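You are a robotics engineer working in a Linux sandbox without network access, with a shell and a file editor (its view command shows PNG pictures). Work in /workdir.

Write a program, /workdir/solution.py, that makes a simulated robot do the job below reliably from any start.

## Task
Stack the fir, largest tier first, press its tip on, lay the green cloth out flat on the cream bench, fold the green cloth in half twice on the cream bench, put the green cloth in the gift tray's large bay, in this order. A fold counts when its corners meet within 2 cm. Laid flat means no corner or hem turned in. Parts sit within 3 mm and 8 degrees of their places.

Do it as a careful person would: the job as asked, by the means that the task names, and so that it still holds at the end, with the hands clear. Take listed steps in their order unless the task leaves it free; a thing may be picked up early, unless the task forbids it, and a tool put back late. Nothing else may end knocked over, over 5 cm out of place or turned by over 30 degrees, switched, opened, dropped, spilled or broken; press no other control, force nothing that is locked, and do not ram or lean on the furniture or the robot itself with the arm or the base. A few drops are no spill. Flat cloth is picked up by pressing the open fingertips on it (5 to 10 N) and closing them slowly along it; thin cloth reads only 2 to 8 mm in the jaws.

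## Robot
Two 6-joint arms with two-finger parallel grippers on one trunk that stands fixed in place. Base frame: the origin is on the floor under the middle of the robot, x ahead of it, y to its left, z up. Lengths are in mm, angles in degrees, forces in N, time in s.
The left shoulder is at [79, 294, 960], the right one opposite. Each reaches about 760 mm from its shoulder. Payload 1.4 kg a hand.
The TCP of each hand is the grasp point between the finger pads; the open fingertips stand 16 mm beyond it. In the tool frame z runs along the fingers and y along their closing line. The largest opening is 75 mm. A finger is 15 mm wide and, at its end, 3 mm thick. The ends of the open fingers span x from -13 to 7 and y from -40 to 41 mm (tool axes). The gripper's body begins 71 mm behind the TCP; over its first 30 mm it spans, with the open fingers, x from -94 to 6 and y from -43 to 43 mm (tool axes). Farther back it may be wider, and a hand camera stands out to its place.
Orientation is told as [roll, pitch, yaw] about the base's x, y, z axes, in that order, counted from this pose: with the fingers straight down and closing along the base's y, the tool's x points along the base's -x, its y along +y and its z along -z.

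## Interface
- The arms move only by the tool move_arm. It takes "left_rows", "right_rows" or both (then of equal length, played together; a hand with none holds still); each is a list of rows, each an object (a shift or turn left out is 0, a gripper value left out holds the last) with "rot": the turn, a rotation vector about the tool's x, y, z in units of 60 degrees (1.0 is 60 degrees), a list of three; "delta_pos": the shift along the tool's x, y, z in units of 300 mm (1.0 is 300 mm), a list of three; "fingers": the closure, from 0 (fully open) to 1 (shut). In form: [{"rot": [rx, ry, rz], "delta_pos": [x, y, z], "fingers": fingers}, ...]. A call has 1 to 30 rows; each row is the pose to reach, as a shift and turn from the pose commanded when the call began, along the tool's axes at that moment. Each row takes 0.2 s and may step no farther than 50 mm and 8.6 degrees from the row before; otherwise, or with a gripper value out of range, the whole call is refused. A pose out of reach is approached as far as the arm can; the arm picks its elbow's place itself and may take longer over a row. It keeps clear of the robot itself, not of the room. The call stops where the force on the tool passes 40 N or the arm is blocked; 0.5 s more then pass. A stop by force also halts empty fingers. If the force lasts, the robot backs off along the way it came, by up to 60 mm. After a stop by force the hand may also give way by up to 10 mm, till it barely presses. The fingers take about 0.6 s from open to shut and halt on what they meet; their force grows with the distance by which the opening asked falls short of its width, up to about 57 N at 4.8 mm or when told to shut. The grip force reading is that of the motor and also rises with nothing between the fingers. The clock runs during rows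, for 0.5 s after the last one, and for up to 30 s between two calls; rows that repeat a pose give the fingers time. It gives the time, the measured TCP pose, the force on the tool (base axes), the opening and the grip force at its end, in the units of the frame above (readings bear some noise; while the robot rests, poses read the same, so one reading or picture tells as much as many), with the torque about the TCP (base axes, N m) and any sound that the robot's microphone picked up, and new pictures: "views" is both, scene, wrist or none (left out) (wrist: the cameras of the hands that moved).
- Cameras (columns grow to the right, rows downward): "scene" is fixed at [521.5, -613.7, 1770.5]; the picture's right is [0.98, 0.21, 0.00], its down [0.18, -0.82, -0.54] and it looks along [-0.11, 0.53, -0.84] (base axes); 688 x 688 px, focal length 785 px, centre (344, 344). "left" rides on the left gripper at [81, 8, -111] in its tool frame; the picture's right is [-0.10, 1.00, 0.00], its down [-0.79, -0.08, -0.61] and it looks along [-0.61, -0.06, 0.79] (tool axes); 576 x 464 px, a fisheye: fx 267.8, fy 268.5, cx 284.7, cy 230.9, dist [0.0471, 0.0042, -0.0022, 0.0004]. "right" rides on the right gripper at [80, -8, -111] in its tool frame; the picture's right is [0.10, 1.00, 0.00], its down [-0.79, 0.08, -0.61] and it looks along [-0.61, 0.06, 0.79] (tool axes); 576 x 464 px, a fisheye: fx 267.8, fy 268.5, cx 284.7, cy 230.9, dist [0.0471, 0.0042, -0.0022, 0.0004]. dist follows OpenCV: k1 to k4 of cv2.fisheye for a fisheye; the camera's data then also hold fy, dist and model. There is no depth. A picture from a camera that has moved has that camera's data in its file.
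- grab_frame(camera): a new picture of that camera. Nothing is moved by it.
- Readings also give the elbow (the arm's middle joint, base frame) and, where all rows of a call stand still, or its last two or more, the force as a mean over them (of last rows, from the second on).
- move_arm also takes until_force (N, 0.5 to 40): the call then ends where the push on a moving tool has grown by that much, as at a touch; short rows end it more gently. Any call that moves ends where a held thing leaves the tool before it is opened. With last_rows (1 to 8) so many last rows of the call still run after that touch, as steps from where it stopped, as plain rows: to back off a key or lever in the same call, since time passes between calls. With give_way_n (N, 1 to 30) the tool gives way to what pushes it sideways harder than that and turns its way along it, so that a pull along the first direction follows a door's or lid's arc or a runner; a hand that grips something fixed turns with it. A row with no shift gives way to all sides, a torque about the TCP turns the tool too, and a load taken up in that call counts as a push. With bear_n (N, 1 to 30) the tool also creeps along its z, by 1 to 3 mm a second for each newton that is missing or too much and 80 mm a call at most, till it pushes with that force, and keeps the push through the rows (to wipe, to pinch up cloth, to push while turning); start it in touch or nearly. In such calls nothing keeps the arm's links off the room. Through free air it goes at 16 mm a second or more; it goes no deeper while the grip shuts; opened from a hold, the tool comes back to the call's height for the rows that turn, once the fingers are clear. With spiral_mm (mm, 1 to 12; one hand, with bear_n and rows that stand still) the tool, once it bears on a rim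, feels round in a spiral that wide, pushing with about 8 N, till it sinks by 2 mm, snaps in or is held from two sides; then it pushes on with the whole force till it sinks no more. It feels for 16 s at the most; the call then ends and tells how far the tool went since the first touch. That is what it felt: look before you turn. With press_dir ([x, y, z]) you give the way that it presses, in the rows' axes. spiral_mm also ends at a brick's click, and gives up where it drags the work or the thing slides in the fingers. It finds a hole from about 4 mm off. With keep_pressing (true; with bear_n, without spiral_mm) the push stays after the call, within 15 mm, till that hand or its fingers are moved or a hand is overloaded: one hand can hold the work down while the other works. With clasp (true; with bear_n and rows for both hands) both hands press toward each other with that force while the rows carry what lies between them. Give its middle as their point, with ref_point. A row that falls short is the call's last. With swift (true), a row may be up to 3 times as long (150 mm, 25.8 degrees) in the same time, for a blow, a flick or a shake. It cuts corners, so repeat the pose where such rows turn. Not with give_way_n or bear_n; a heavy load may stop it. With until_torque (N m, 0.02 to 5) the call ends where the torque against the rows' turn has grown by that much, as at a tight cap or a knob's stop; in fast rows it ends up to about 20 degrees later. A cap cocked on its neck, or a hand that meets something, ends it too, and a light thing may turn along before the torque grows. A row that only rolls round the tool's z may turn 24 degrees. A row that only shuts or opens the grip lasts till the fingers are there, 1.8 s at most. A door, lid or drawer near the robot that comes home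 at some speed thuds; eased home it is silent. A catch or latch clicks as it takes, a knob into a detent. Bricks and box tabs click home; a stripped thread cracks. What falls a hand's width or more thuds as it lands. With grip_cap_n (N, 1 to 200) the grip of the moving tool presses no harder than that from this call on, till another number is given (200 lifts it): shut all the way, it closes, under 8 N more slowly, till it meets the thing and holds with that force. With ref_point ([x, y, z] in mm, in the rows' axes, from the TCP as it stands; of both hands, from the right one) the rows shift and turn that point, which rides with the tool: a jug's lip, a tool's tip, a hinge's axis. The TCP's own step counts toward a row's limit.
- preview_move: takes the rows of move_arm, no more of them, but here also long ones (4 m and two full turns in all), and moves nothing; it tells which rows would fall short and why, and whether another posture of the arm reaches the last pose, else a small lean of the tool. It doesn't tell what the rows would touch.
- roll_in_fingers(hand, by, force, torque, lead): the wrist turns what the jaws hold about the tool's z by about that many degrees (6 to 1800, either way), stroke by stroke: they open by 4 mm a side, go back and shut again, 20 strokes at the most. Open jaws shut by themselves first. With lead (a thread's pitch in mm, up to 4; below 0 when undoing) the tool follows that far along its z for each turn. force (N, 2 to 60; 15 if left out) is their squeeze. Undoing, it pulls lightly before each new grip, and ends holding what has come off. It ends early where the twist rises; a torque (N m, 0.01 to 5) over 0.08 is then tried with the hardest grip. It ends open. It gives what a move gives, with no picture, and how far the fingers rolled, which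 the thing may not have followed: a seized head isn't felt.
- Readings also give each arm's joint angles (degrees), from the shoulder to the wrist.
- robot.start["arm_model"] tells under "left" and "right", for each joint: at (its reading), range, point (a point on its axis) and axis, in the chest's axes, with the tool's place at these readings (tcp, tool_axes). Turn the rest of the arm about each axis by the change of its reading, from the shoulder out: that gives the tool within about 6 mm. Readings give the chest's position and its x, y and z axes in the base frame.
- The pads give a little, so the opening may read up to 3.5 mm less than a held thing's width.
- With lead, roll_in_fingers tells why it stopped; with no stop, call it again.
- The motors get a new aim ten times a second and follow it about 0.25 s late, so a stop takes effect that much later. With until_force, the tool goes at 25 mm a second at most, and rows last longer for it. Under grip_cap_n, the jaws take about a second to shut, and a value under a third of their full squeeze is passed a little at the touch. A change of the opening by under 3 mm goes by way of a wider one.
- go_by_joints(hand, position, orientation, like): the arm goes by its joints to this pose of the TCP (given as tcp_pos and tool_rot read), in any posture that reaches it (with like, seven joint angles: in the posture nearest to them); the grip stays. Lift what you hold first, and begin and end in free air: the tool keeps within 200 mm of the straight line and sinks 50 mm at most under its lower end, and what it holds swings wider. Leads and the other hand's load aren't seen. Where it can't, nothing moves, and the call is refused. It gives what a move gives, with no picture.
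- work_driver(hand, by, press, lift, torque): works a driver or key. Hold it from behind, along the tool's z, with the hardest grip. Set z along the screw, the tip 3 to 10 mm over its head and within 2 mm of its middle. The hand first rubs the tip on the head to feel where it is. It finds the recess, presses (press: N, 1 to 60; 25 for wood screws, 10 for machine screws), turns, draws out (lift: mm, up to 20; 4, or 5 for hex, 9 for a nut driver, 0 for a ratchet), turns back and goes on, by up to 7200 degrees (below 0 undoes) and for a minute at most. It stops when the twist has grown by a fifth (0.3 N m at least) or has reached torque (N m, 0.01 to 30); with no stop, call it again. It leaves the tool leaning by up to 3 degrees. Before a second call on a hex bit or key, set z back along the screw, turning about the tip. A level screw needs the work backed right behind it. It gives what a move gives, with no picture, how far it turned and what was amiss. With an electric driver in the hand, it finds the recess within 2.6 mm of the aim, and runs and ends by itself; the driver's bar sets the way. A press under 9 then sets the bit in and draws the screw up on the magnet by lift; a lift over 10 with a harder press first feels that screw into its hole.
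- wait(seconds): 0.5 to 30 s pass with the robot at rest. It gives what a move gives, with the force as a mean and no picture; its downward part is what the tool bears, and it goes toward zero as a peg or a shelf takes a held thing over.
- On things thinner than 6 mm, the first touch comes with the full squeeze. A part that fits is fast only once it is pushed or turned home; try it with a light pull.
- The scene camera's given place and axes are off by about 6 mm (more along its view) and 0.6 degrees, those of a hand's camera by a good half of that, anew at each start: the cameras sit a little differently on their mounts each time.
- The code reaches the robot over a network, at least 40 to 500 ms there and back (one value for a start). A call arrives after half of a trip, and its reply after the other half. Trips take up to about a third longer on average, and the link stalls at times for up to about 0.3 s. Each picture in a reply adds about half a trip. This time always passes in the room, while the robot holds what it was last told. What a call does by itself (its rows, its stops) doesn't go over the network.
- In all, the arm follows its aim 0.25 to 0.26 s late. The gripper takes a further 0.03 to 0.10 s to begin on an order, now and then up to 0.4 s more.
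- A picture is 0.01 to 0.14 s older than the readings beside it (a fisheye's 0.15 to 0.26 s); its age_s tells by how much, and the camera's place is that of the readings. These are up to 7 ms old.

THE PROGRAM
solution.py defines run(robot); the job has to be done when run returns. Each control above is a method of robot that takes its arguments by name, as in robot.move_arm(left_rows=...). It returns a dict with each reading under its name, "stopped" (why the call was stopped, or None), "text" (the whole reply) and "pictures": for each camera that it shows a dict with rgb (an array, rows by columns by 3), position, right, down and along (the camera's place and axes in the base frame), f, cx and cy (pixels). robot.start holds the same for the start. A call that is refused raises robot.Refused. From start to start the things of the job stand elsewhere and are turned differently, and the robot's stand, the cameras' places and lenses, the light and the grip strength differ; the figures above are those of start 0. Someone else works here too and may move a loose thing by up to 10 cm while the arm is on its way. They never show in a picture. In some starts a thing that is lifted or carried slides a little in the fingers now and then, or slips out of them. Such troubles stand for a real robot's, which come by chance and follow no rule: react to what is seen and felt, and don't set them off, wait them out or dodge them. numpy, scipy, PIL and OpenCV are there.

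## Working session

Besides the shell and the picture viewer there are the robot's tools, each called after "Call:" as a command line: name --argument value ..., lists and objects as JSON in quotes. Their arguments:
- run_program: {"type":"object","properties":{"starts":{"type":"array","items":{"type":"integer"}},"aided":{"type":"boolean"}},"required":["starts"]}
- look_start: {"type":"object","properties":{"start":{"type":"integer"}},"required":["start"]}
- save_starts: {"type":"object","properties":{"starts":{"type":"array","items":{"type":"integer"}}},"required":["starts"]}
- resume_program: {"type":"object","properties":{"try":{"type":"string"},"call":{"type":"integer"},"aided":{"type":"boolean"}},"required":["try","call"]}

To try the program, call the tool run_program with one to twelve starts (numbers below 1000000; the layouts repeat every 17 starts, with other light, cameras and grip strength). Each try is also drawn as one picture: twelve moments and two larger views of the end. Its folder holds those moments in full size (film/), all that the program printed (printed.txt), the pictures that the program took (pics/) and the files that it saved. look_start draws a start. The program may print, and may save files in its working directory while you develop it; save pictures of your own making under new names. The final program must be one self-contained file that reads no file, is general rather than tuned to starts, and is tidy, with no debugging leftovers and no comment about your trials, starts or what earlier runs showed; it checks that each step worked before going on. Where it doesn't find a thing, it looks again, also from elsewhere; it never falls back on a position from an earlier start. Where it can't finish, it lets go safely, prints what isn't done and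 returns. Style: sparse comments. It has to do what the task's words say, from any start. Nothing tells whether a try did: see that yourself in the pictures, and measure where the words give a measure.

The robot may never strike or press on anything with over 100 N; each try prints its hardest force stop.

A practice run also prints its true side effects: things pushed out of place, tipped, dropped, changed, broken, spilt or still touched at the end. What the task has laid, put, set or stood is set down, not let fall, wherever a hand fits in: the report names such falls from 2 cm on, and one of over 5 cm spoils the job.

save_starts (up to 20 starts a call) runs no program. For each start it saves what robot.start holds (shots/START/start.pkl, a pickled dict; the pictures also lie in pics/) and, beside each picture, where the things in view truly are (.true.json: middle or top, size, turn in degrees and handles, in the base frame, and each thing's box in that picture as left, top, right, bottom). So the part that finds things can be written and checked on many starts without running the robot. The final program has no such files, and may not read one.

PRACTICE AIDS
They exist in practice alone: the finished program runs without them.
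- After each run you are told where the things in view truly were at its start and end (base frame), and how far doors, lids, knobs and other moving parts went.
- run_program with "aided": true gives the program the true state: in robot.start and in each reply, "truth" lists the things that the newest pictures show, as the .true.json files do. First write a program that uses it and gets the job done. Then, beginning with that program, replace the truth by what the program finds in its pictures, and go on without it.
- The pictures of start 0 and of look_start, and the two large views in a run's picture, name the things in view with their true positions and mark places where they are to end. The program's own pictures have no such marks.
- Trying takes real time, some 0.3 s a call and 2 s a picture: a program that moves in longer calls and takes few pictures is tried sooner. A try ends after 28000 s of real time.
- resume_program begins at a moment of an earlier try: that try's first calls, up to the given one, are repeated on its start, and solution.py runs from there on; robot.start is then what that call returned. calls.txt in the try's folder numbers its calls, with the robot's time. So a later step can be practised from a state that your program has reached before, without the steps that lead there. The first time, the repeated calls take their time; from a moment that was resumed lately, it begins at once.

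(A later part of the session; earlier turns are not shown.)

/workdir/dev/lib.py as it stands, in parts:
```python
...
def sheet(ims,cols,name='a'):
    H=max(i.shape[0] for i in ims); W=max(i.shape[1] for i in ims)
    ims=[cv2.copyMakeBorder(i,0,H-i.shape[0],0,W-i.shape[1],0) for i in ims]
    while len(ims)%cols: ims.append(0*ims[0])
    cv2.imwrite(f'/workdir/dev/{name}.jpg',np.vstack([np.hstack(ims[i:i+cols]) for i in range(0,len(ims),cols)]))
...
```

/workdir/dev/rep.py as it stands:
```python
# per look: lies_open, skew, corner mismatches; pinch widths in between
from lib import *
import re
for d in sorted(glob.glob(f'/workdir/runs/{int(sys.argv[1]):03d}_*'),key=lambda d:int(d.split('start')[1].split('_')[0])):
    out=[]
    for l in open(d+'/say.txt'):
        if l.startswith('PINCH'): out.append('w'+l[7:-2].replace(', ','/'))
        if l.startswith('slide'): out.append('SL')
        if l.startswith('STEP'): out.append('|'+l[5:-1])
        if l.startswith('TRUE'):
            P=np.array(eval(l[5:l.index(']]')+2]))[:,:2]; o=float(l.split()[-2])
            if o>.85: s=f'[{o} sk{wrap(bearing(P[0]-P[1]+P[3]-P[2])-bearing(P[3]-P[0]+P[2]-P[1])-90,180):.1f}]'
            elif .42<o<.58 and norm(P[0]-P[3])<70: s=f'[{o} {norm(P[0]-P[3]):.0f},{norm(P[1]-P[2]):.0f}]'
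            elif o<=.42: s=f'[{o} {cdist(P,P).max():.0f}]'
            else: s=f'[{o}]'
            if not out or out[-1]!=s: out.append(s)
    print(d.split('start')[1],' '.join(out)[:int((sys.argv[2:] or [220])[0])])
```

```bash
cd /workdir; cat src/c_arm.py src/d_cell.py
```

```text
# -------------------------------------------------------------------- arms

SHOULDER = {'left': np.array([60.0, 300.0, 960.0]), 'right': np.array([60.0, -300.0, 960.0])}
UPPER_ARM, FOREARM, ELBOW_KINK, WRIST_LINK = 264.0, 252.2, 13.76, 74.0
JOINT_RANGE = np.array([[-140, 140], [-60, 112], [27, 165], [-85, 85], [8, 172], [-114, 114]], float)
TCP = np.array([0.0, 0.0, -16.0])
WRIST = np.array([-44.0, 0.0, -182.4])
STIFFNESS = np.array([400.0, 400.0, 400.0, 20.0, 15.0, 10.0]) * 1000  # N mm a radian
PLATFORM = (np.array([-20.0, 0.0, 0.0]), np.array([360.0, 860.0]), 793.0, 853.0)


def solve_arm(side, p, R):
    """Joint angles for poses; out of reach shows as an elbow below its range."""
    x, y, z = np.moveaxis(R, -1, 0)
    w = p + R @ WRIST - SHOULDER[side]
    out = at(unit(w[..., :2]), 0.0)
    pitch = np.degrees(np.arctan2(dot(z, out), z[..., 2])) % 360
    link = heading(pitch)
    span = np.stack([w[..., 2], norm(w[..., :2]) - 20], -1) - WRIST_LINK * link
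    c = (dot(span, span) - UPPER_ARM ** 2 - FOREARM ** 2) / (2 * UPPER_ARM * FOREARM)
    bend = np.degrees(np.arccos(np.clip(c, -1, 1)))
    lift = bearing(span) - bearing([UPPER_ARM, 0] + FOREARM * heading(bend))
    axis = link[..., 1:] * UP - link[..., :1] * out
    return np.stack([bearing(w), lift, bend + ELBOW_KINK - 100 * np.maximum(c - 1, 0), pitch - lift - bend - ELBOW_KINK,
                     np.degrees(np.arccos(dot(z[..., :2], perp(out)))),
                     np.degrees(np.arctan2(dot(y, axis), -dot(x, axis)))], -1)


def pose_arm(side, q):
    """A point on each joint's axis, the axes, and the hand's pose."""
    plane = turn([0, 0, q[0]])
    shoulder = SHOULDER[side] + 20 * plane[:, 0]
    elbow = shoulder + plane @ turn([0, q[1], 0]) @ UP * UPPER_ARM
    wrist = elbow + plane @ turn([0, q[1] + q[2] - ELBOW_KINK, 0]) @ UP * FOREARM
    link = plane @ turn([0, q[1] + q[2] + q[3] - 180, 0])
    centre = wrist - WRIST_LINK * link[:, 2]
    R = link @ turn([90 - q[4], 0, 0]) @ turn([0, 0, -q[5]]) @ DOWN
    points = np.array([SHOULDER[side], shoulder, elbow, wrist, centre, centre])
    axes = np.array([UP, plane[:, 1], plane[:, 1], plane[:, 1], link[:, 0], R[:, 2]])
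    return points, axes, (centre - R @ WRIST, R)


def slack(side, p, R):
    """How far the joints are from their ends. The elbow counts half, as it turns fast near full stretch."""
    q = solve_arm(side, p, R)
    return (np.minimum(q - JOINT_RANGE[:, 0], JOINT_RANGE[:, 1] - q) * [1, 1, 0.5, 1, 1, 1]).min(-1)


def lowest_corner(R):
    """From a hand's point to the corner on which its leaning fingertips touch down."""
    return R[:, 0] * (-13 if R[2, 0] > 0 else 6)


def hand_balls(p, R, gap):
    """The gripper and its camera as spheres (x, y, z, radius)."""
    finger = np.array([[3, 2, -2, 2], [-3, 2, -2, 2], [3, 3, -15, 3], [-13, 3, -16, 3], [3, 5, -30, 5],
                       [-25, 4, -33, 4], [0, 9, -52, 9], [-40, 4, -46, 4], [-60, 4, -55, 4],
                       [-76, 4, -60, 4], [-90, 4, -64, 4], [-3, 14, -80, 14], [-30, 14, -80, 14]], float)
    finger[:, 1] += gap / 2
    body = [[x, y, -102, 20] for x in (-12, -44, -76) for y in (-25, 25)]
    body += [[-44, 0, -135, 38], [-44, 0, -182, 36], [25, 0, -140, 10], [55, 0, -135, 12], [93, 0, -142, 24]]
    balls = np.vstack([finger, finger * [1, -1, 1, 1], body])
    return np.column_stack([p + balls[:, :3] @ R.T, balls[:, 3]])


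def link_balls(side, p, R):
    """The arm as spheres: first its mount and upper arm (eight), then forearm and wrist."""
    (mount, shoulder, elbow, wrist, centre, _), axes, _ = pose_arm(side, solve_arm(side, p, R))
    kink = np.cross(unit(wrist - elbow), axes[2]) * 45
    points = [mount - 70 * UP, *np.linspace(shoulder, elbow, 7), *np.linspace(elbow + kink, wrist, 7),
              centre + 55 * axes[4]]
    return np.column_stack([points, np.full(len(points), 44.0)])


def arm_balls(side, p, R, gap):
    return np.vstack([hand_balls(p, R, gap), link_balls(side, p, R)])


def ball_gap(a, b):
    return (cdist(a[:, :3], b[:, :3]) - a[:, None, 3] - b[:, 3]).min()


def block_gap(balls, block):
    frame, size, low, high = block
    d = np.column_stack([np.abs(local(frame, balls)) - size / 2,
                         np.abs(balls[:, 2] - (low + high) / 2) - (high - low) / 2])
    return (norm(np.maximum(d, 0)) + np.minimum(d.max(1), 0) - balls[:, 3]).min()


def tray_gap(balls, tray):
    spots = local(tray, balls)
    outside = np.abs(spots) - TRAY_SIZE / 2
    level = np.maximum(norm(np.maximum(outside, 0)) + np.minimum(outside.max(1), 0), BAY_SIZE / 2 - np.abs(spots - BAY_CENTRE).max(1))
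    d = np.column_stack([level, balls[:, 2] - TRAY_RIM_Z])
    return (norm(np.maximum(d, 0)) + np.minimum(d.max(1), 0) - balls[:, 3]).min()


def pillar_gap(balls, centre, radius, top):
    d = np.column_stack([norm(balls[:, :2] - centre) - radius, balls[:, 2] - top])
    return (norm(np.maximum(d, 0)) + np.minimum(d.max(1), 0) - balls[:, 3]).min()


def screened(eye, points, balls):
    """Which points the spheres hide from the eye."""
    d, rays = balls[:, :3] - eye, unit(points - eye)
    depth = rays @ d.T
    return ((depth > 0) & ((d * d).sum(1) - depth ** 2 < (balls[:, 3] + 12) ** 2)).any(-1)


class Hand:
    """One arm: its readings, its last aim, and what the pictures told of its true pose."""

    # Spread of six joint zeros, two tilts and three shifts of the mount.
    FIXED = np.square([1.5, 1.5, 1.5, 2.5, 2.5, 4.5, 1.0, 1.3, 10, 10, 6])
    POSTURAL = np.square([0.3, 0.4, 0.4, 0.7, 0.7, 0.5, 0, 0, 1.5, 1.5, 1.5])
    PLAY = np.square([0.04, 0.04, 0.04, 0.15, 0.15, 0.15, 0, 0, 0.2, 0.2, 0.2])
    POSTURE_SCALE = np.array([25, 25, 30, 35, 25, 60])

    def __init__(self, side, reply):
        self.side = side
        self.read(reply)
        self.aim = self.reading
        self.gap = self.width
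        self.fixes, self.fix_weights, self.bias = [], None, np.zeros(6)
        self.tip_pixels = [], []
        self.adrift = True
        self.load = 0.0

    def read(self, reply):
        R = Rotation.from_euler('xyz', reply[self.side + '_tool_rot'], degrees=True).as_matrix() @ DOWN
        self.reading = np.array(reply[self.side + '_tcp_pos']) - R @ TCP, R
        self.width = reply[self.side + '_grip_width']
        self.force = np.array(reply.get(self.side + '_mean force', reply[self.side + '_wrist_force']))

    def posture(self, p, R):
        """The joint angles, and how each source of error moves the hand."""
        q = solve_arm(self.side, p, R)
        points, axes, _ = pose_arm(self.side, q)
        points, axes = np.vstack([points, points[0], points[0]]), np.vstack([axes, np.eye(3)[:2]])
        return q, np.vstack([np.hstack([np.radians(np.cross(axes, p - points)), axes]), np.eye(6)[:3]]).T

    def kernel(self, a, b):
        near = np.exp(-0.5 * norm((a[0] - b[0]) / self.POSTURE_SCALE) ** 2)
        return (a[1] * (self.FIXED + near * self.POSTURAL)) @ b[1].T

    def error(self, p, R):
        """Mean and covariance of the twist from a read pose to the true one (a Gaussian process)."""
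        here = self.posture(p, R)
        cov = self.kernel(here, here) + (here[1] * self.PLAY) @ here[1].T
        if not self.fixes:
            return np.zeros(6), cov
        cross = np.hstack([self.kernel(here, fix) for fix in self.fixes])
        gain = cross @ self.fix_weights
        return gain @ np.concatenate([fix[2] for fix in self.fixes]), cov - gain @ cross.T

    def learn(self, twist, cov):
        q, J = self.posture(*self.reading)
        self.fixes = self.fixes[-59:] + [(q, J, twist, cov + (J * self.PLAY) @ J.T)]
        K = np.block([[self.kernel(a, b) + (a[3] if a is b else 0) for b in self.fixes] for a in self.fixes])
        self.fix_weights = np.linalg.inv(K)
        self.bias = self.error(*self.reading)[0]

    def truly(self, p, R):
        twist = self.error(p, R)[0]
        return p + twist[:3], turn(twist[3:]) @ R

    def as_read(self, p, R):
        read = p, R
        for _ in range(3):
            twist = self.error(*read)[0]
            read = p - twist[:3], turn(-twist[3:]) @ R
        return read

    def pushing(self, p, R, force):
        """The pose to aim at so that the soft joints press down with a force at this one."""
        J = self.posture(*self.as_read(p, R))[1][:, :6]
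        twist = J @ np.degrees(np.degrees(-force * J[2]) / STIFFNESS)
        return p + twist[:3], turn(twist[3:]) @ R

    def reaches(self, p, R):
        return slack(self.side, *self.as_read(p, R)) > 0

    @property
    def pose(self):
        return self.truly(*self.reading)

    @property
    def balls(self):
        return arm_balls(self.side, *self.pose, self.width)

    def eye(self, picture):
        """The hand's picture, its camera placed as the fingertips in it show."""
        view, (p, R) = View(picture), self.reading
        weight, pull = 1e-3 * np.eye(3), np.zeros(3)
        for tip, pixels in zip(np.array([[5.2, -39.8, 0], [5.2, 39.8, 0]]) @ R.T + p, self.tip_pixels):
            pixel = find_fingertip(view, view.project(tip)) if self.width > 74 else None
            if pixel is not None:
                pixels.append(pixel)
            if pixels:
                ray = view.rays(np.median(pixels, 0))
                across = np.eye(3) - np.outer(ray, ray)
                weight, pull = weight + across, pull + across @ (tip - view.t)
        view.t = view.t + np.linalg.solve(weight, pull)
        half = self.width / 2
        shape = np.array([[10, half + 7, 3], [14, half + 24, -62], [14, 52, -90], [5, 45, -130], [0, 35, -190]])
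        mask = np.zeros(view.blind.shape, np.uint8)
        cv2.fillPoly(mask, [np.int32(view.project(np.vstack([shape, shape[::-1] * [1, -1, 1]]) @ R.T + p))], 1)
        view.gripper = mask > 0
        return view


def find_fingertip(view, pixel):
    """The apex of the dark finger near a pixel, if it stands against a plain bright ground."""
    u, v = np.int32(pixel) - 16
    patch = cv2.resize(view.rgb[v:v + 32, u:u + 32].max(2), None, fx=4, fy=4)
    ground = np.percentile(patch[:16], 5)
    _, labels = cv2.connectedComponents(np.uint8(patch < (ground + patch.min()) / 2))
    if ground < 70 or not labels[-1].any():
        return None
    rows, columns = np.nonzero(labels == np.bincount(labels[-1][labels[-1] > 0]).argmax())
    if np.ptp(columns[rows <= rows.min() + 16]) > 44:
        return None
    return np.array([columns[rows <= rows.min() + 4].mean(), rows.min()]) / 4 - 0.375 + [u, v]


# ------------------------------------------------------- moving and looking

class Cell:
    """The robot and what it knows of the bench."""

    def __init__(self, robot):
        self.robot = robot
        self.left, self.right = Hand('left', robot.start), Hand('right', robot.start)
        self.hands = self.left, self.right
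        self.camera = View(robot.start['pictures']['scene'])
        self.bench = self.tray = self.post = None
        self.parts = {}
        self.heard = ''

    def other(self, hand):
        return self.right if hand is self.left else self.left

    def drive(self, tracks, **options):
        """Play rows of (position, rotation, gap), given as read. Tells whether they ran to the end."""
        count = max(len(track) for track in tracks.values())
        views = options.pop('views', None)
        for first in range(0, count, 30):
            rows = {}
            for hand, track in tracks.items():
                p0, R0 = hand.aim
                track = (track + track[-1:] * count)[first:min(first + 30, count)]
                rows[hand.side + '_rows'] = [
                    {'delta_pos': (R0.T @ (p + R @ TCP - p0 - R0 @ TCP) / 300).tolist(),
                     'rot': (turn_of(R0.T @ R) / 60).tolist(),
                     'fingers': float(np.clip(1 - gap / 75, 0, 1))} for p, R, gap in track]
                hand.aim, hand.gap = track[-1][:2], track[-1][2]
            if views and first + 30 >= count:
                options['views'] = views
            self.reply = self.robot.move_arm(**rows, **options)
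            self.heard += self.reply.get('heard', '')
            cut = bool(self.reply['stopped']) or 'out of reach' in self.reply['text']
            for hand in self.hands:
                hand.read(self.reply)
                if hand in tracks and cut:
                    hand.aim, hand.adrift = hand.reading, True
            for hand in tracks: trace(self, hand, count, options)  #dev
            if cut:
                return False
        return True

    def follow(self, ways, step=30.0, swing=7.0, rest=0, **options):
        """Move hands together through true poses (position, rotation[, gap]) on straight lines."""
        knots = {}
        for hand, way in ways.items():
            knots[hand] = [(*hand.aim, hand.gap)]
            for p, R, *gap in way:
                knots[hand].append((*hand.as_read(p, R), gap[0] if gap else knots[hand][-1][2]))
        tracks = {hand: [] for hand in ways}
        for legs in zip(*(zip(k, k[1:]) for k in knots.values())):
            rows = max(max(norm(b[0] - a[0]) / step, norm(turn_of(a[1].T @ b[1])) / swing) for a, b in legs)
            for track, (a, b) in zip(tracks.values(), legs):
                for t in np.linspace(0, 1, max(1, int(np.ceil(rows - 0.1))) + 1)[1:]:
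                    track.append((a[0] + t * (b[0] - a[0]), a[1] @ turn(t * turn_of(a[1].T @ b[1])),
                                  a[2] + t * (b[2] - a[2])))
        return self.drive({hand: track + track[-1:] * rest for hand, track in tracks.items()}, **options)

    def glide(self, hand, *pose, **options):
        return self.follow({hand: [pose]}, **options)

    def grip(self, hand, gap, **options):
        return self.drive({hand: [(*hand.aim, gap)] * 2}, **options)

    def clearance(self, hand, p, R, gap, without=None, alone=False):
        """The room that an arm has at a pose, the bench's top aside."""
        links, balls = link_balls(hand.side, p, R), hand_balls(p, R, gap)
        if hand.load:
            balls = np.vstack([balls, [[*at(p[:2] + hand.load * heading(a), p[2]), 2] for a in range(0, 360, 45)]])
        # The robot guards its own body by the pose that it reads.
        read = np.column_stack([p - hand.bias[:3] + (balls[:, :3] - p) @ turn(hand.bias[3:]), balls[:, 3]])
        gaps = [block_gap(balls, PLATFORM) - 5, block_gap(read, PLATFORM) - 12, ball_gap(balls, links[:8])]
        balls = np.vstack([balls, links[4:]])
        if not alone:
            gaps.append(ball_gap(balls, arm_balls(self.other(hand).side, *self.other(hand).reading, 75)))
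        if self.bench is not None:
            gaps.append(BENCH_SIZE[0] / 2 - (local(self.bench, balls)[:, 0] + balls[:, 3]).max())
            gaps.append(tray_gap(balls, self.tray))
        pillars = [(centre, part.radius, BENCH_Z + part.height) for part, centre in self.parts.items()]
        if self.post is not None:
            pillars += [(self.post, *size) for size in FIR_ENVELOPE]
        return min(gaps + [pillar_gap(balls, *pillar) for pillar in pillars if pillar[0] is not without])

    def route(self, hand, p, R, gap):
        """Read poses on a way by the joints, arching as high and wide as it must."""
        start, goal = solve_arm(hand.side, *hand.aim), solve_arm(hand.side, *hand.as_read(p, R))
        t, rng = np.linspace(0, 1, 61)[:, None], np.random.default_rng(0)
        ramp = np.clip(np.minimum(t, 1 - t) * 4, 0, 1)
        rise = np.array([0, -1, 0, 1, 0, 0])
        detours = [(arch * rise, arch * rise) for arch in (0, 6, 12, 20, 30, 42)]
        detours += list(rng.uniform(5, 35, (70, 2, 1)) * rise + rng.normal(0, [12, 5, 18, 8, 15, 20], (70, 2, 6)))
        best = None
        for rank, (first, last) in enumerate(detours):
            s = np.clip((t - 0.17) / 0.66, 0, 1) if rank else t
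            qs = start + s * (goal - start) + ramp * (first + s * (last - first))
            qs[1:-1] = np.clip(qs[1:-1], *(JOINT_RANGE + [-2, 2]).T)
            poses = [pose_arm(hand.side, q)[2] for q in qs]
            room = np.array([min(self.clearance(hand, *pose, max(gap, hand.width)),
                                 (hand_balls(*pose, 75) @ [0, 0, 1, -1]).min() - BENCH_Z - 15) for pose in poses[::2]])
            ends = np.minimum(np.where(t[::2, 0] < 0.5, room[0], room[-1]) - 3, 25)
            lack = min((room - ends - ramp[::2, 0] * (25 - ends)).min(), 0)
            if best is None or lack > best[0] + 1:
                best = lack, poses
            if best[0] >= -1 - 0.05 * rank:
                break
        if best[0] < -2: say('   route lack', round(best[0], 1))  #dev
        return best[1]

    def travel(self, hand, p, R, gap=None, step=42.0, again=True, **options):
        """Go through free air to a true pose."""
        gap = hand.gap if gap is None else gap
        if hand.adrift:
            self.restate_aim(hand)
        poses = [hand.aim] + self.route(hand, p, R, gap)[1:]
        cost = np.cumsum([0] + [max(norm(b[0] - a[0]) / step, norm(turn_of(a[1].T @ b[1])) / 8, 1e-6)
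                                for a, b in zip(poses, poses[1:])])
        track = []
        for mark in np.interp(np.linspace(0, cost[-1], int(cost[-1]) + 2)[1:], cost, np.arange(len(cost))):
            i = min(int(mark), len(poses) - 2)
            (pa, Ra), (pb, Rb), t = poses[i], poses[i + 1], mark - i
            track.append((pa + t * (pb - pa), Ra @ turn(t * turn_of(Ra.T @ Rb)), gap))
        return (self.drive({hand: track + track[-1:]}, **options)
                or again and not hand.load and self.travel(hand, p, R, gap, step / 2, False, **options))

    def restate_aim(self, hand):
        """Rows count from the last commanded pose, which is known only roughly after a move was cut short."""
        q = np.clip(solve_arm(hand.side, *hand.aim), *JOINT_RANGE.T)
        p, R = pose_arm(hand.side, q)[2]
        try:
            self.reply = self.robot.go_by_joints(
                hand=hand.side, position=(p + R @ TCP).tolist(),
                orientation=Rotation.from_matrix(R @ DOWN).as_euler('xyz', degrees=True).tolist())
        except self.robot.Refused:
            say('   RESTATE refused')  #dev
            return
        hand.read(self.reply)
        hand.adrift = bool(self.reply['stopped'])
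        hand.aim = hand.reading if hand.adrift else (p, R)
        say('   RESTATE'); trace(self, hand, 0, {})  #dev

    def hide_robot(self, view, hands):
        """Mark what the platform and these arms cover in a view."""
        view = view.posed(view.t, view.R)
        shape = view.blind.shape
        rays = view.rays(grid([1.5, 1.5], shape, 4)[..., ::-1])
        hidden = screened(view.t, view.t + rays, np.vstack([hand.balls for hand in hands]))
        frame, size, low, high = PLATFORM
        ends = [(at(frame[:2] + k * (size / 2 + 6), z) - view.t) / (rays + 1e-9) for k, z in ((-1, low), (1, high))]
        hidden |= np.maximum(np.minimum(*ends).max(-1), 0) < np.maximum(*ends).min(-1)
        view.blind = view.blind | (cv2.resize(np.uint8(hidden), shape[::-1], interpolation=cv2.INTER_NEAREST) > 0)
        return view

    def picture(self, camera):
        """The picture that came with the last move, else a new one."""
        picture = self.reply['pictures'].pop(camera, None)
        return picture or self.robot.grab_frame(camera=camera)['pictures'][camera]

    def glance(self, hand, learn=True):
        """The hand's view, placed by the edges of bench and tray; view.hand is the hand's true pose."""
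        view, (p, R) = hand.eye(self.picture(hand.side)), hand.reading
        twist, cov = hand.error(p, R)
        view.blind = self.hide_robot(view.moved(twist, p), [self.other(hand)]).blind
        points, inward = room_edges(self.bench, self.tray, local(self.tray, view.t))
        blind = view.blind | view.gripper | (cv2.dilate(np.uint8(view.green > 0.15), np.ones((7, 7))) > 0)

        def draw(x):
            trial = view.moved(twist + x, p)
            return trial.project(points), trial.normals(points, inward)

        x, info, matched = fit_edges(view.grey, blind, draw, cov, 25, noise=1.5)
        shown = (~pick(blind, draw(x)[0])).sum()
        say('   glance', hand.side, matched.sum(), '/', shown, 'twist', twist, 'x', x, 'sd', np.sqrt(np.diag(cov))[:3], np.sqrt(np.diag(np.linalg.inv(np.linalg.inv(cov) + info)))[:3])  #dev
        if matched.sum() < max(15, 0.55 * shown):
            x = np.zeros(6)
        elif learn:
            own = np.linalg.inv(info + 1e-4 * np.eye(6))
            hand.learn(twist + x + own @ np.linalg.solve(cov, x), own)
        view = view.moved(twist + x, p)
        view.hand = p + (twist + x)[:3], turn((twist + x)[3:]) @ R
        return view

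    def stand_aside(self, hand, points):
        """Take an arm out of the scene camera's view of some points."""
        def hidden(balls):
            return screened(self.camera.t, points, balls).mean()

        outward, here = np.sign(SHOULDER[hand.side][1]), hand.pose[0]
        options = []
        for swing in (-25, 0, 25, 50, 75):
            for radius, z, lean in ((215, 985.0, 8), (300, 985.0, 8), (330, 1150.0, 40)):
                p = at(SHOULDER[hand.side][:2] + radius * heading(outward * swing), z)
                R = attitude(outward * swing, lean)
                options.append((hidden(arm_balls(hand.side, p, R, 75)) + 1e-6 * norm(p - here) - 1e-5 * min(swing, 0), p, R))
        least, p, R = min(options, key=lambda option: option[0])
        if hidden(hand.balls) > least:
            self.travel(hand, p, R)

    def make_way(self, hand):
        """Draw an arm back over its own side."""
        outward = np.sign(SHOULDER[hand.side][1])
        p = hand.pose[0]
        if outward * p[1] < 270 or p[2] < 950:
            self.travel(hand, at(SHOULDER[hand.side][:2] + 215 * heading(outward * 25), 985.0), attitude(outward * 25, 8))

    def overlook(self, points):
        """The scene camera's view, with the arms clear of some points."""
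        for hand in self.hands:
            self.stand_aside(hand, points)
        self.reply = {'pictures': {}}
        view = View(self.picture('scene')).posed(self.camera.t, self.camera.R)
        return self.hide_robot(view, self.hands)

    def bench_points(self):
        return at(place(self.bench, grid(-BENCH_SIZE / 2 + 20, BENCH_SIZE / 2, 45).reshape(-1, 2)), BENCH_Z)

    def on_bench(self, points, margin=0.0):
        return (np.abs(local(self.bench, points)) < BENCH_SIZE / 2 - margin).all(-1)

    def learn_room(self):
        """Find bench and tray, then let both hands find themselves over them."""
        for far in (800, 500, 650):
            room = find_room(self.overlook(at(grid([200, -500], [far, 500], 50).reshape(-1, 2), BENCH_Z)))
            if room:
                break
        else:
            raise Failed('the bench and the tray were not found')
        self.camera, self.bench, self.tray = room
        say('room', self.bench, self.tray)  #dev

    def warm_up(self, hand):
        """First fixes of a hand's true pose, from high above."""
        outward = np.sign(SHOULDER[hand.side][1])
        for x, y, z, yaw in ((410, 200, 980, 0), (380, 140, 900, -35), (410, 260, 940, 25), (370, 120, 980, -20)):
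            if len(hand.fixes) >= 2:
                return
            self.make_way(self.other(hand))
            self.travel(hand, np.array([x, outward * y, z + 30.0 * (outward < 0)]), attitude(outward * yaw, 14), 75, views='wrist')
            self.glance(hand)
        if not hand.fixes:
            raise Failed(f'the {hand.side} camera does not see the bench')

    def press(self, poses, force):
        """Lower hands onto what lies at their poses and bear on it. Returns the poses that do so."""
        self.follow({hand: [(p + 7 * UP, R)] for hand, (p, R) in poses.items()}, step=14, rest=2)
        free = {hand: 0.6 * hand.force[2] for hand in poses}
        aims = {hand: (p + (p - hand.pose[0]) * [0.6, 0.6, 0], R) for hand, (p, R) in poses.items()}
        for _ in range(6):
            self.follow({hand: [hand.pushing(*aims[hand], force)] for hand in poses}, step=5, rest=2)
            lack = {hand: 0.4 * (aims[hand][0][2] - hand.pose[0][2]) + 0.35 * (force + free[hand] - hand.force[2])
                    for hand in poses}
            if all(abs(depth) < 0.5 + 0.06 * force for depth in lack.values()):
                break
            aims = {hand: (p - lack[hand] * UP, R) for hand, (p, R) in aims.items()}
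        return aims
```

```bash
cd /workdir/dev; python3 rep.py 17 260; python3 film.py 250 6 17:5 17:22 17:39 17:56 -t t.look,s.hang,s.laid,s.look,f.hang,f.look
```

```text
5 [0.64] |t w2.2/2.2 [0.62] |s w1.8/0.0 w1.8/1.8 [0.9 sk22.7] |f w1.8/2.0 [0.54 39,64] |r [0.56 45,62] |g w2.7/2.9 [0.3 115]
22 [0.64] |t w2.3/1.9 [0.66] |s w1.5/1.5 [0.94 sk-7.3] |f w1.9/2.3 [0.45 54,90] |r [0.44 35,66] |g w11.0/3.8 [0.28 103]
39 [0.64] |t w2.2/2.2 [0.6] |s w1.6/0.0 w1.6/5.8 [0.96 sk9.6] |f w1.9/1.9 [0.51 28,32] |r [0.52 28,31] |g w13.1/3.2 [0.28 80]
56 [0.64] |t w2.1/2.7 [0.68] |s w2.2/0.0 w2.2/2.0 [0.92 sk2.1] |f w2.0/2.0 [0.49 41,24] |r [0.49 40,18] |g w8.4/2.2 [0.27 121]
73 [0.64] |t w2.0/1.9 [0.68] |s w1.9/1.5 [0.92 sk-7.1] |f w2.2/2.2 [0.51 45,58] |r [0.51 45,55] |g [0.51 45,55]
90 [0.64] |t w2.2/2.2 [0.64] |s w1.9/0.0 w1.9/2.2 [0.98 sk6.9] |f w1.9/2.2 [0.51 29,15] |r [0.53 29,14] |g w12.2/8.4 [0.3 97]
107 [0.64] |t w2.2/2.9 [0.67] |s w1.9/0.0 w1.9/1.9 [0.89 sk13.5] |f w7.7/0.0 w7.7/1.9 [0.51 37,52] |r [0.51 26,51] |g w2.2/3.2 [0.27 126]
124 [0.64] |t w2.1/2.1 [0.64] |s w1.8/0.0 w1.8/1.8 [0.92 sk1.9] |f w2.1/2.4 [0.48 59,67] |r [0.47 62,69] |g w11.9/2.1 [0.32 121]
141 [0.64] |t w6.9/2.3 [0.61] |s w1.7/1.7 [0.93 sk2.7] |f w2.0/2.0 [0.57 41,91] |r [0.56 41,89] |g w2.3/2.6 [0.28 91]
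158 [0.64] |t w2.4/2.0 [0.65] |s w1.4/0.0 w1.4/2.0 [0.89 sk9.9] |f w0.0/2.0 w1.7/2.0 [0.48 53,56] |r [0.49 33,45] |g w2.4/4.1 [0.33 180]
175 [0.64] |t w2.0/2.0 [0.65] |s w1.7/0.0 w1.7/6.1 [0.92 sk18.1] |f w2.0/2.0 [0.52 17,17] |r [0.52 18,16] |g w8.5/0.0 w8.5/0.0 w8.5/1.4 [0.29 203]
192 [0.64] |t w2.1/2.0 [0.65] |s w1.8/0.0 w1.8/1.9 [0.92 sk5.7] |f w2.0/2.2 [0.47 24,16] |r [0.48 24,12] |g w3.1/0.0 w3.1/0.0 w3.1/0.0 [0.47 18,25]
```

View /workdir/dev/a.jpg

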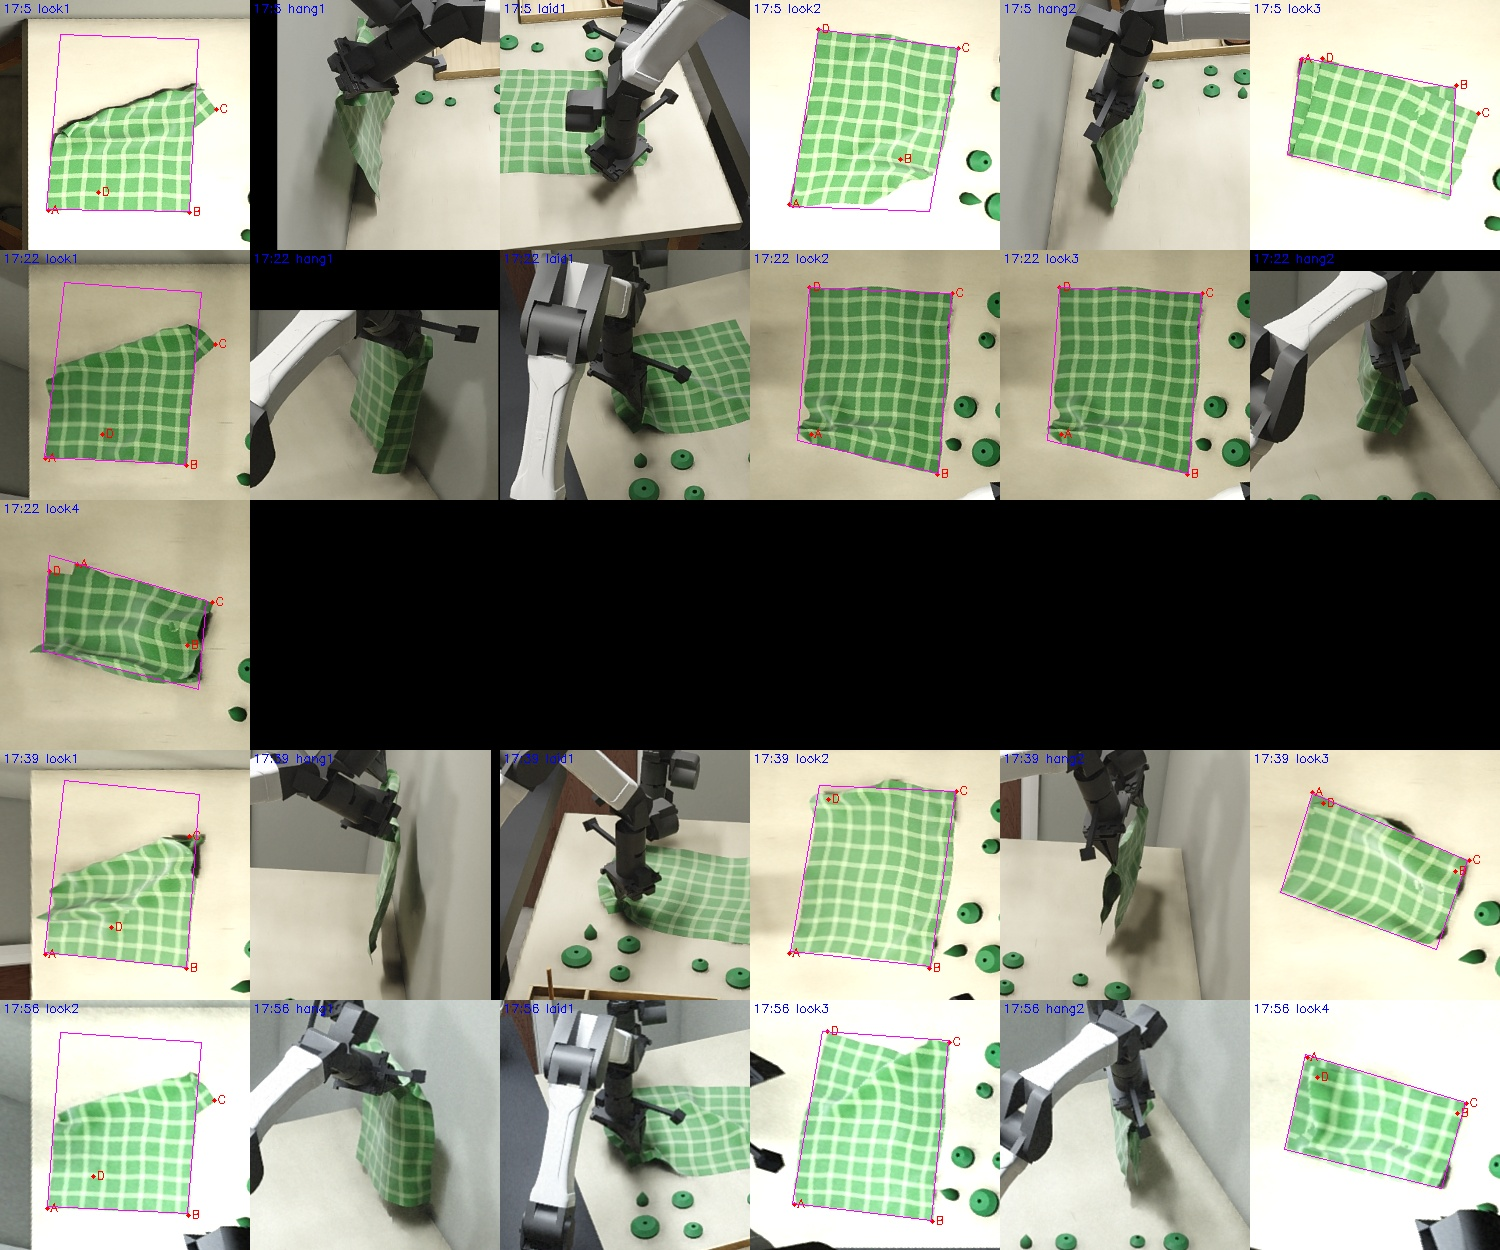

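```bash
cd /workdir/dev; python3 film.py 300 5 17:5 17:39 17:90 17:141 -t r.look,g.pinch,g.hang,g.look
```

```text
(no output)
```

View /workdir/dev/a.jpg

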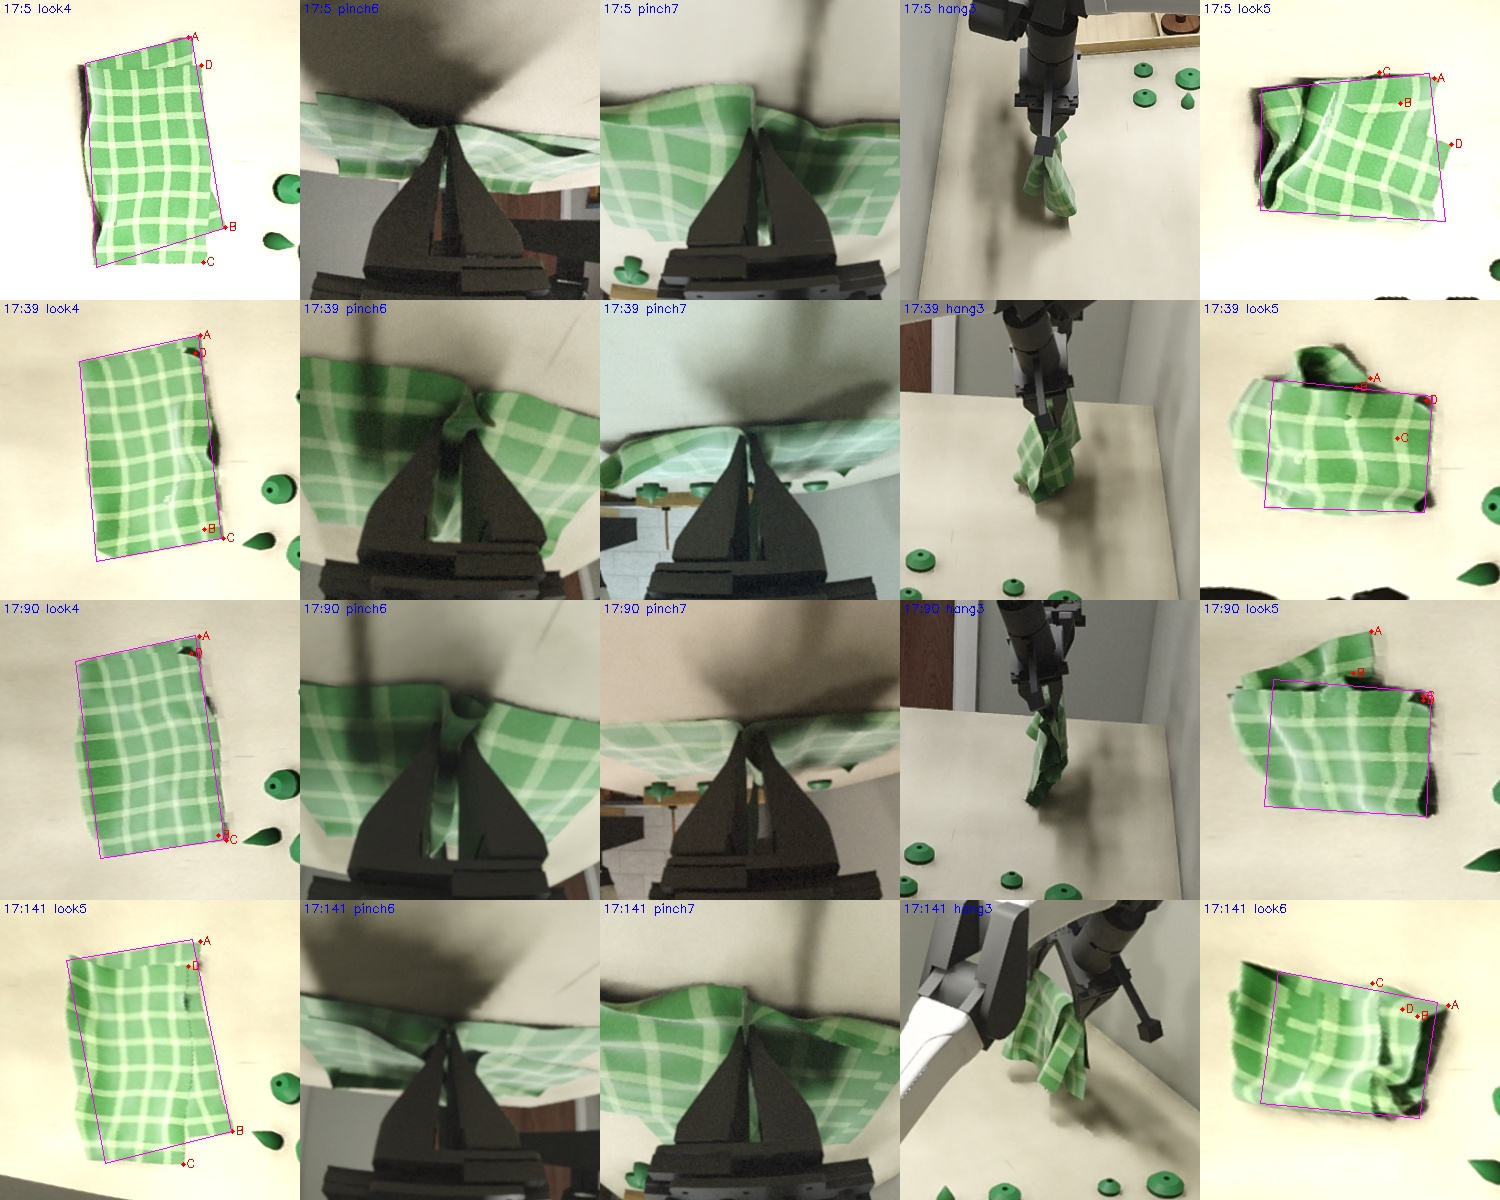

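```bash
cd /workdir/dev; cat lib.py devtail.py build.sh; cat t4.py t6.py; python3 - <<'E'
from lib import *
import json
ims=[]
for s in range(17):
    im=cv2.imread(glob.glob(f'/workdir/shots/{s}/pics/*scene.png')[0]); im=cv2.resize(im,(300,300),interpolation=cv2.INTER_AREA); cv2.putText(im,str(s),(3,14),0,.5,(0,0,255),2); ims.append(im)
sheet(ims,6)
E
```

```text
import glob,pickle,json,sys,time
for _f in sorted(glob.glob('/workdir/src/[a-y]_*.py')): exec(compile(open(_f).read(),_f,'exec'))
np.set_printoptions(precision=1, suppress=True, linewidth=200)
def load(s):
    d=pickle.load(open(f'/workdir/shots/{s}/start.pkl','rb'))
    t={o['name']:o for o in json.load(open(f'/workdir/shots/{s}/pics/000_scene.true.json'))['things']}
    return d,t
def rundir(n): n=str(n).split(':'); return glob.glob(f'/workdir/runs/{int(n[0]):03d}_*'+(f'start{n[1]}' if n[1:] else ''))[0]
def loadlog(n): return pickle.load(open(rundir(n)+'/log.pkl','rb'))
def show(view,pts=(),scale=2,crop=None,gamma=1):
    im=cv2.resize((255*(view.rgb[...,::-1]/255)**gamma).astype(np.uint8),None,fx=scale,fy=scale,interpolation=cv2.INTER_CUBIC)
    for k,P in enumerate(pts):
        P=np.atleast_2d(P)
        for q in (view.project(P) if P.shape[-1]==3 else P): cv2.circle(im,tuple(np.int32((q+0.5)*scale)),1,[(0,0,255),(255,0,255),(0,255,255),(255,255,0)][k%4],-1)
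    if crop is not None: x0,y0,x1,y1=[int(scale*int(c)) for c in crop]; im=im[y0:y1,x0:x1]
    return im
def sheet(ims,cols,name='a'):
    H=max(i.shape[0] for i in ims); W=max(i.shape[1] for i in ims)
    ims=[cv2.copyMakeBorder(i,0,H-i.shape[0],0,W-i.shape[1],0) for i in ims]
    while len(ims)%cols: ims.append(0*ims[0])
    cv2.imwrite(f'/workdir/dev/{name}.jpg',np.vstack([np.hstack(ims[i:i+cols]) for i in range(0,len(ims),cols)]))
def trueview(s,pic=None):
    d,t=load(s); v=View(pic or d['pictures']['scene']); b=np.array([*t['cream bench']['top'][:2],0]); g=np.array([*t['gift tray']['centre'][:2],0])
    P,B=room_edges(b,g,local(g,v.t))
    def draw(x): w=v.moved(x,v.t); return w.project(P),w.normals(P,B)
    x,_,m=fit_edges(v.grey,v.blind,draw,np.diag(np.square([10,10,10,.5,.5,.5])),25)
    return v.moved(x,v.t)
VERB=[0]
def say(*a):
    if VERB[0]: print(*a)
def stash(*a,**k): pass
def step(*a): say(*a)
def trace(*a): pass
def loadstash(n): return pickle.load(open(rundir(n)+'/stash.pkl','rb'))
def stview(log,st,cam=None):
    pics=log[st['call']][2]['pictures']; cam=cam or ('scene' if st.get('hand') is None else min((c for c in pics if c!='scene'),key=lambda c:norm(np.array(pics[c]['position'])-st['t'])))
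    v=View(pics[cam]).posed(st['t'],st['R']); v.hand=st.get('hand'); v.blind=np.unpackbits(st['blind'])[:v.blind.size].reshape(v.blind.shape)>0
    return v


import pickle, time, traceback
np.set_printoptions(precision=1, suppress=True, linewidth=250, legacy='1.25')
def say(*a):
    import re
    print(re.sub(r'\[ ', '[', re.sub(r'(?<=\S) +', ' ', ' '.join(map(str, a)))), file=open('say.txt', 'a'))
KNOWN = ('stopped', 'text', 'time_s', 'chest', 'truth', 'pictures', 'left_', 'right_', 'left joints', 'right joints')
def trace(cell, hand, n, options):
    r = cell.reply
    extra = {k: v for k, v in r.items() if not k.startswith(KNOWN)}
    say('  .', len(cell.robot.log) - 1, hand.side[0], 't', r['time_s'], 'n', n, hand.pose[0], 'e', hand.reading[0] - hand.aim[0], 'F', hand.force, 'w', hand.width, r['stopped'] or '', extra or '')
class Spy:
    def __init__(self, robot):
        self.robot, self.start, self.Refused = robot, robot.start, robot.Refused
        if 'scene' not in robot.start['pictures']: self.start = {**robot.start, **{k: v for k, v in robot.grab_frame(camera='scene').items() if k in ('pictures', 'truth')}}
        self.log = [('start', {}, robot.start)]; self.truth = {}; self.keep(self.start); self.stash = []
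    def keep(self, r):
        for o in r.get('truth') or []: self.truth[o['name']] = o
    def __getattr__(self, name):
        def call(**kw):
            r = getattr(self.robot, name)(**kw)
            self.log.append((name, kw, {**r, 'pictures': dict(r['pictures'])}))
            if r['pictures']: self.keep(r)
            return r
        return call
STEP = ['']
def step(name): STEP[0] = name; say('STEP', name)
def stash(cell, tag, view=None, **kw):
    cell.robot.stash.append(dict(tag=tag, step=STEP[0], call=len(cell.robot.log) - 1, bench=cell.bench, tray=cell.tray, **({} if view is None else dict(t=view.t, R=view.R, blind=np.packbits(view.blind), hand=getattr(view, 'hand', None))), **kw))
_run = globals().get('experiment') or run
def run(robot):
    spy = Spy(robot); t0 = time.process_time()
    try:
        _run(spy)
    except Exception:
        say(traceback.format_exc()); print(traceback.format_exc().strip().split("\n")[-1][-80:])
    finally:
        say('cpu', time.process_time() - t0)
        pickle.dump(spy.log, open('log.pkl', 'wb')); pickle.dump(spy.stash, open('stash.pkl', 'wb'))
#!/bin/bash
cd /workdir
if [ "$1" = final ]; then cat src/[a-z]_*.py | grep -v '#dev$' > solution.py
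else cat src/[a-z]_*.py "$@" dev/devtail.py > solution.py; fi
python3 -m py_compile solution.py && wc -l solution.py; date
from lib import *
VERB[0]=1
exec(open('xlib.py').read())
class Rb: pass
def mk(s):
    d,t=load(s); r=Rb(); r.start=d; cell=Cell(r); cell.camera=trueview(s); cell.bench=np.array([*t['cream bench']['top'][:2],0]); cell.tray=np.array([*t['gift tray']['centre'][:2],0]); cell.post=cell.tray[:2]+[-115,50]
    C=Cloth(cell); C.sheet=Sheet(find_outline(cell.camera,cell.bench),CLOTH_SIZE); return C,cell
def ideal(frame,size): return Sheet(place(frame,sides(box(size),2,1)[0]),np.array(size,float),frame)
def dry(C):
    C.pinch=lambda c:True; C.moved=None
    def carry(l,s): C.moved='lay'
    def slide(g): C.moved=g; say('SLIDE',g-C.sheet.frame)
    def look(e):
        C.sheet=ideal(e,C.size) if isinstance(C.moved,str) else Sheet(C.sheet.outline+(e-C.sheet.frame)[:2],C.size,e)
    C.carry,C.slide,C.look=carry,slide,look; C.approach=lambda c:True; C.rub=carry
from t4 import *
exec(open('x4.py').read())
import lib
for s in map(int,sys.argv[1:]):
    VAR['y0']=110 if s%17==5 else 40; lib.VAR=VAR
    C,cell=mk(s); dry(C); t=time.time()
    try: cloth_job(C,0)
    except Failed as e: print('FAILED',e)
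    print(s,time.time()-t)
```

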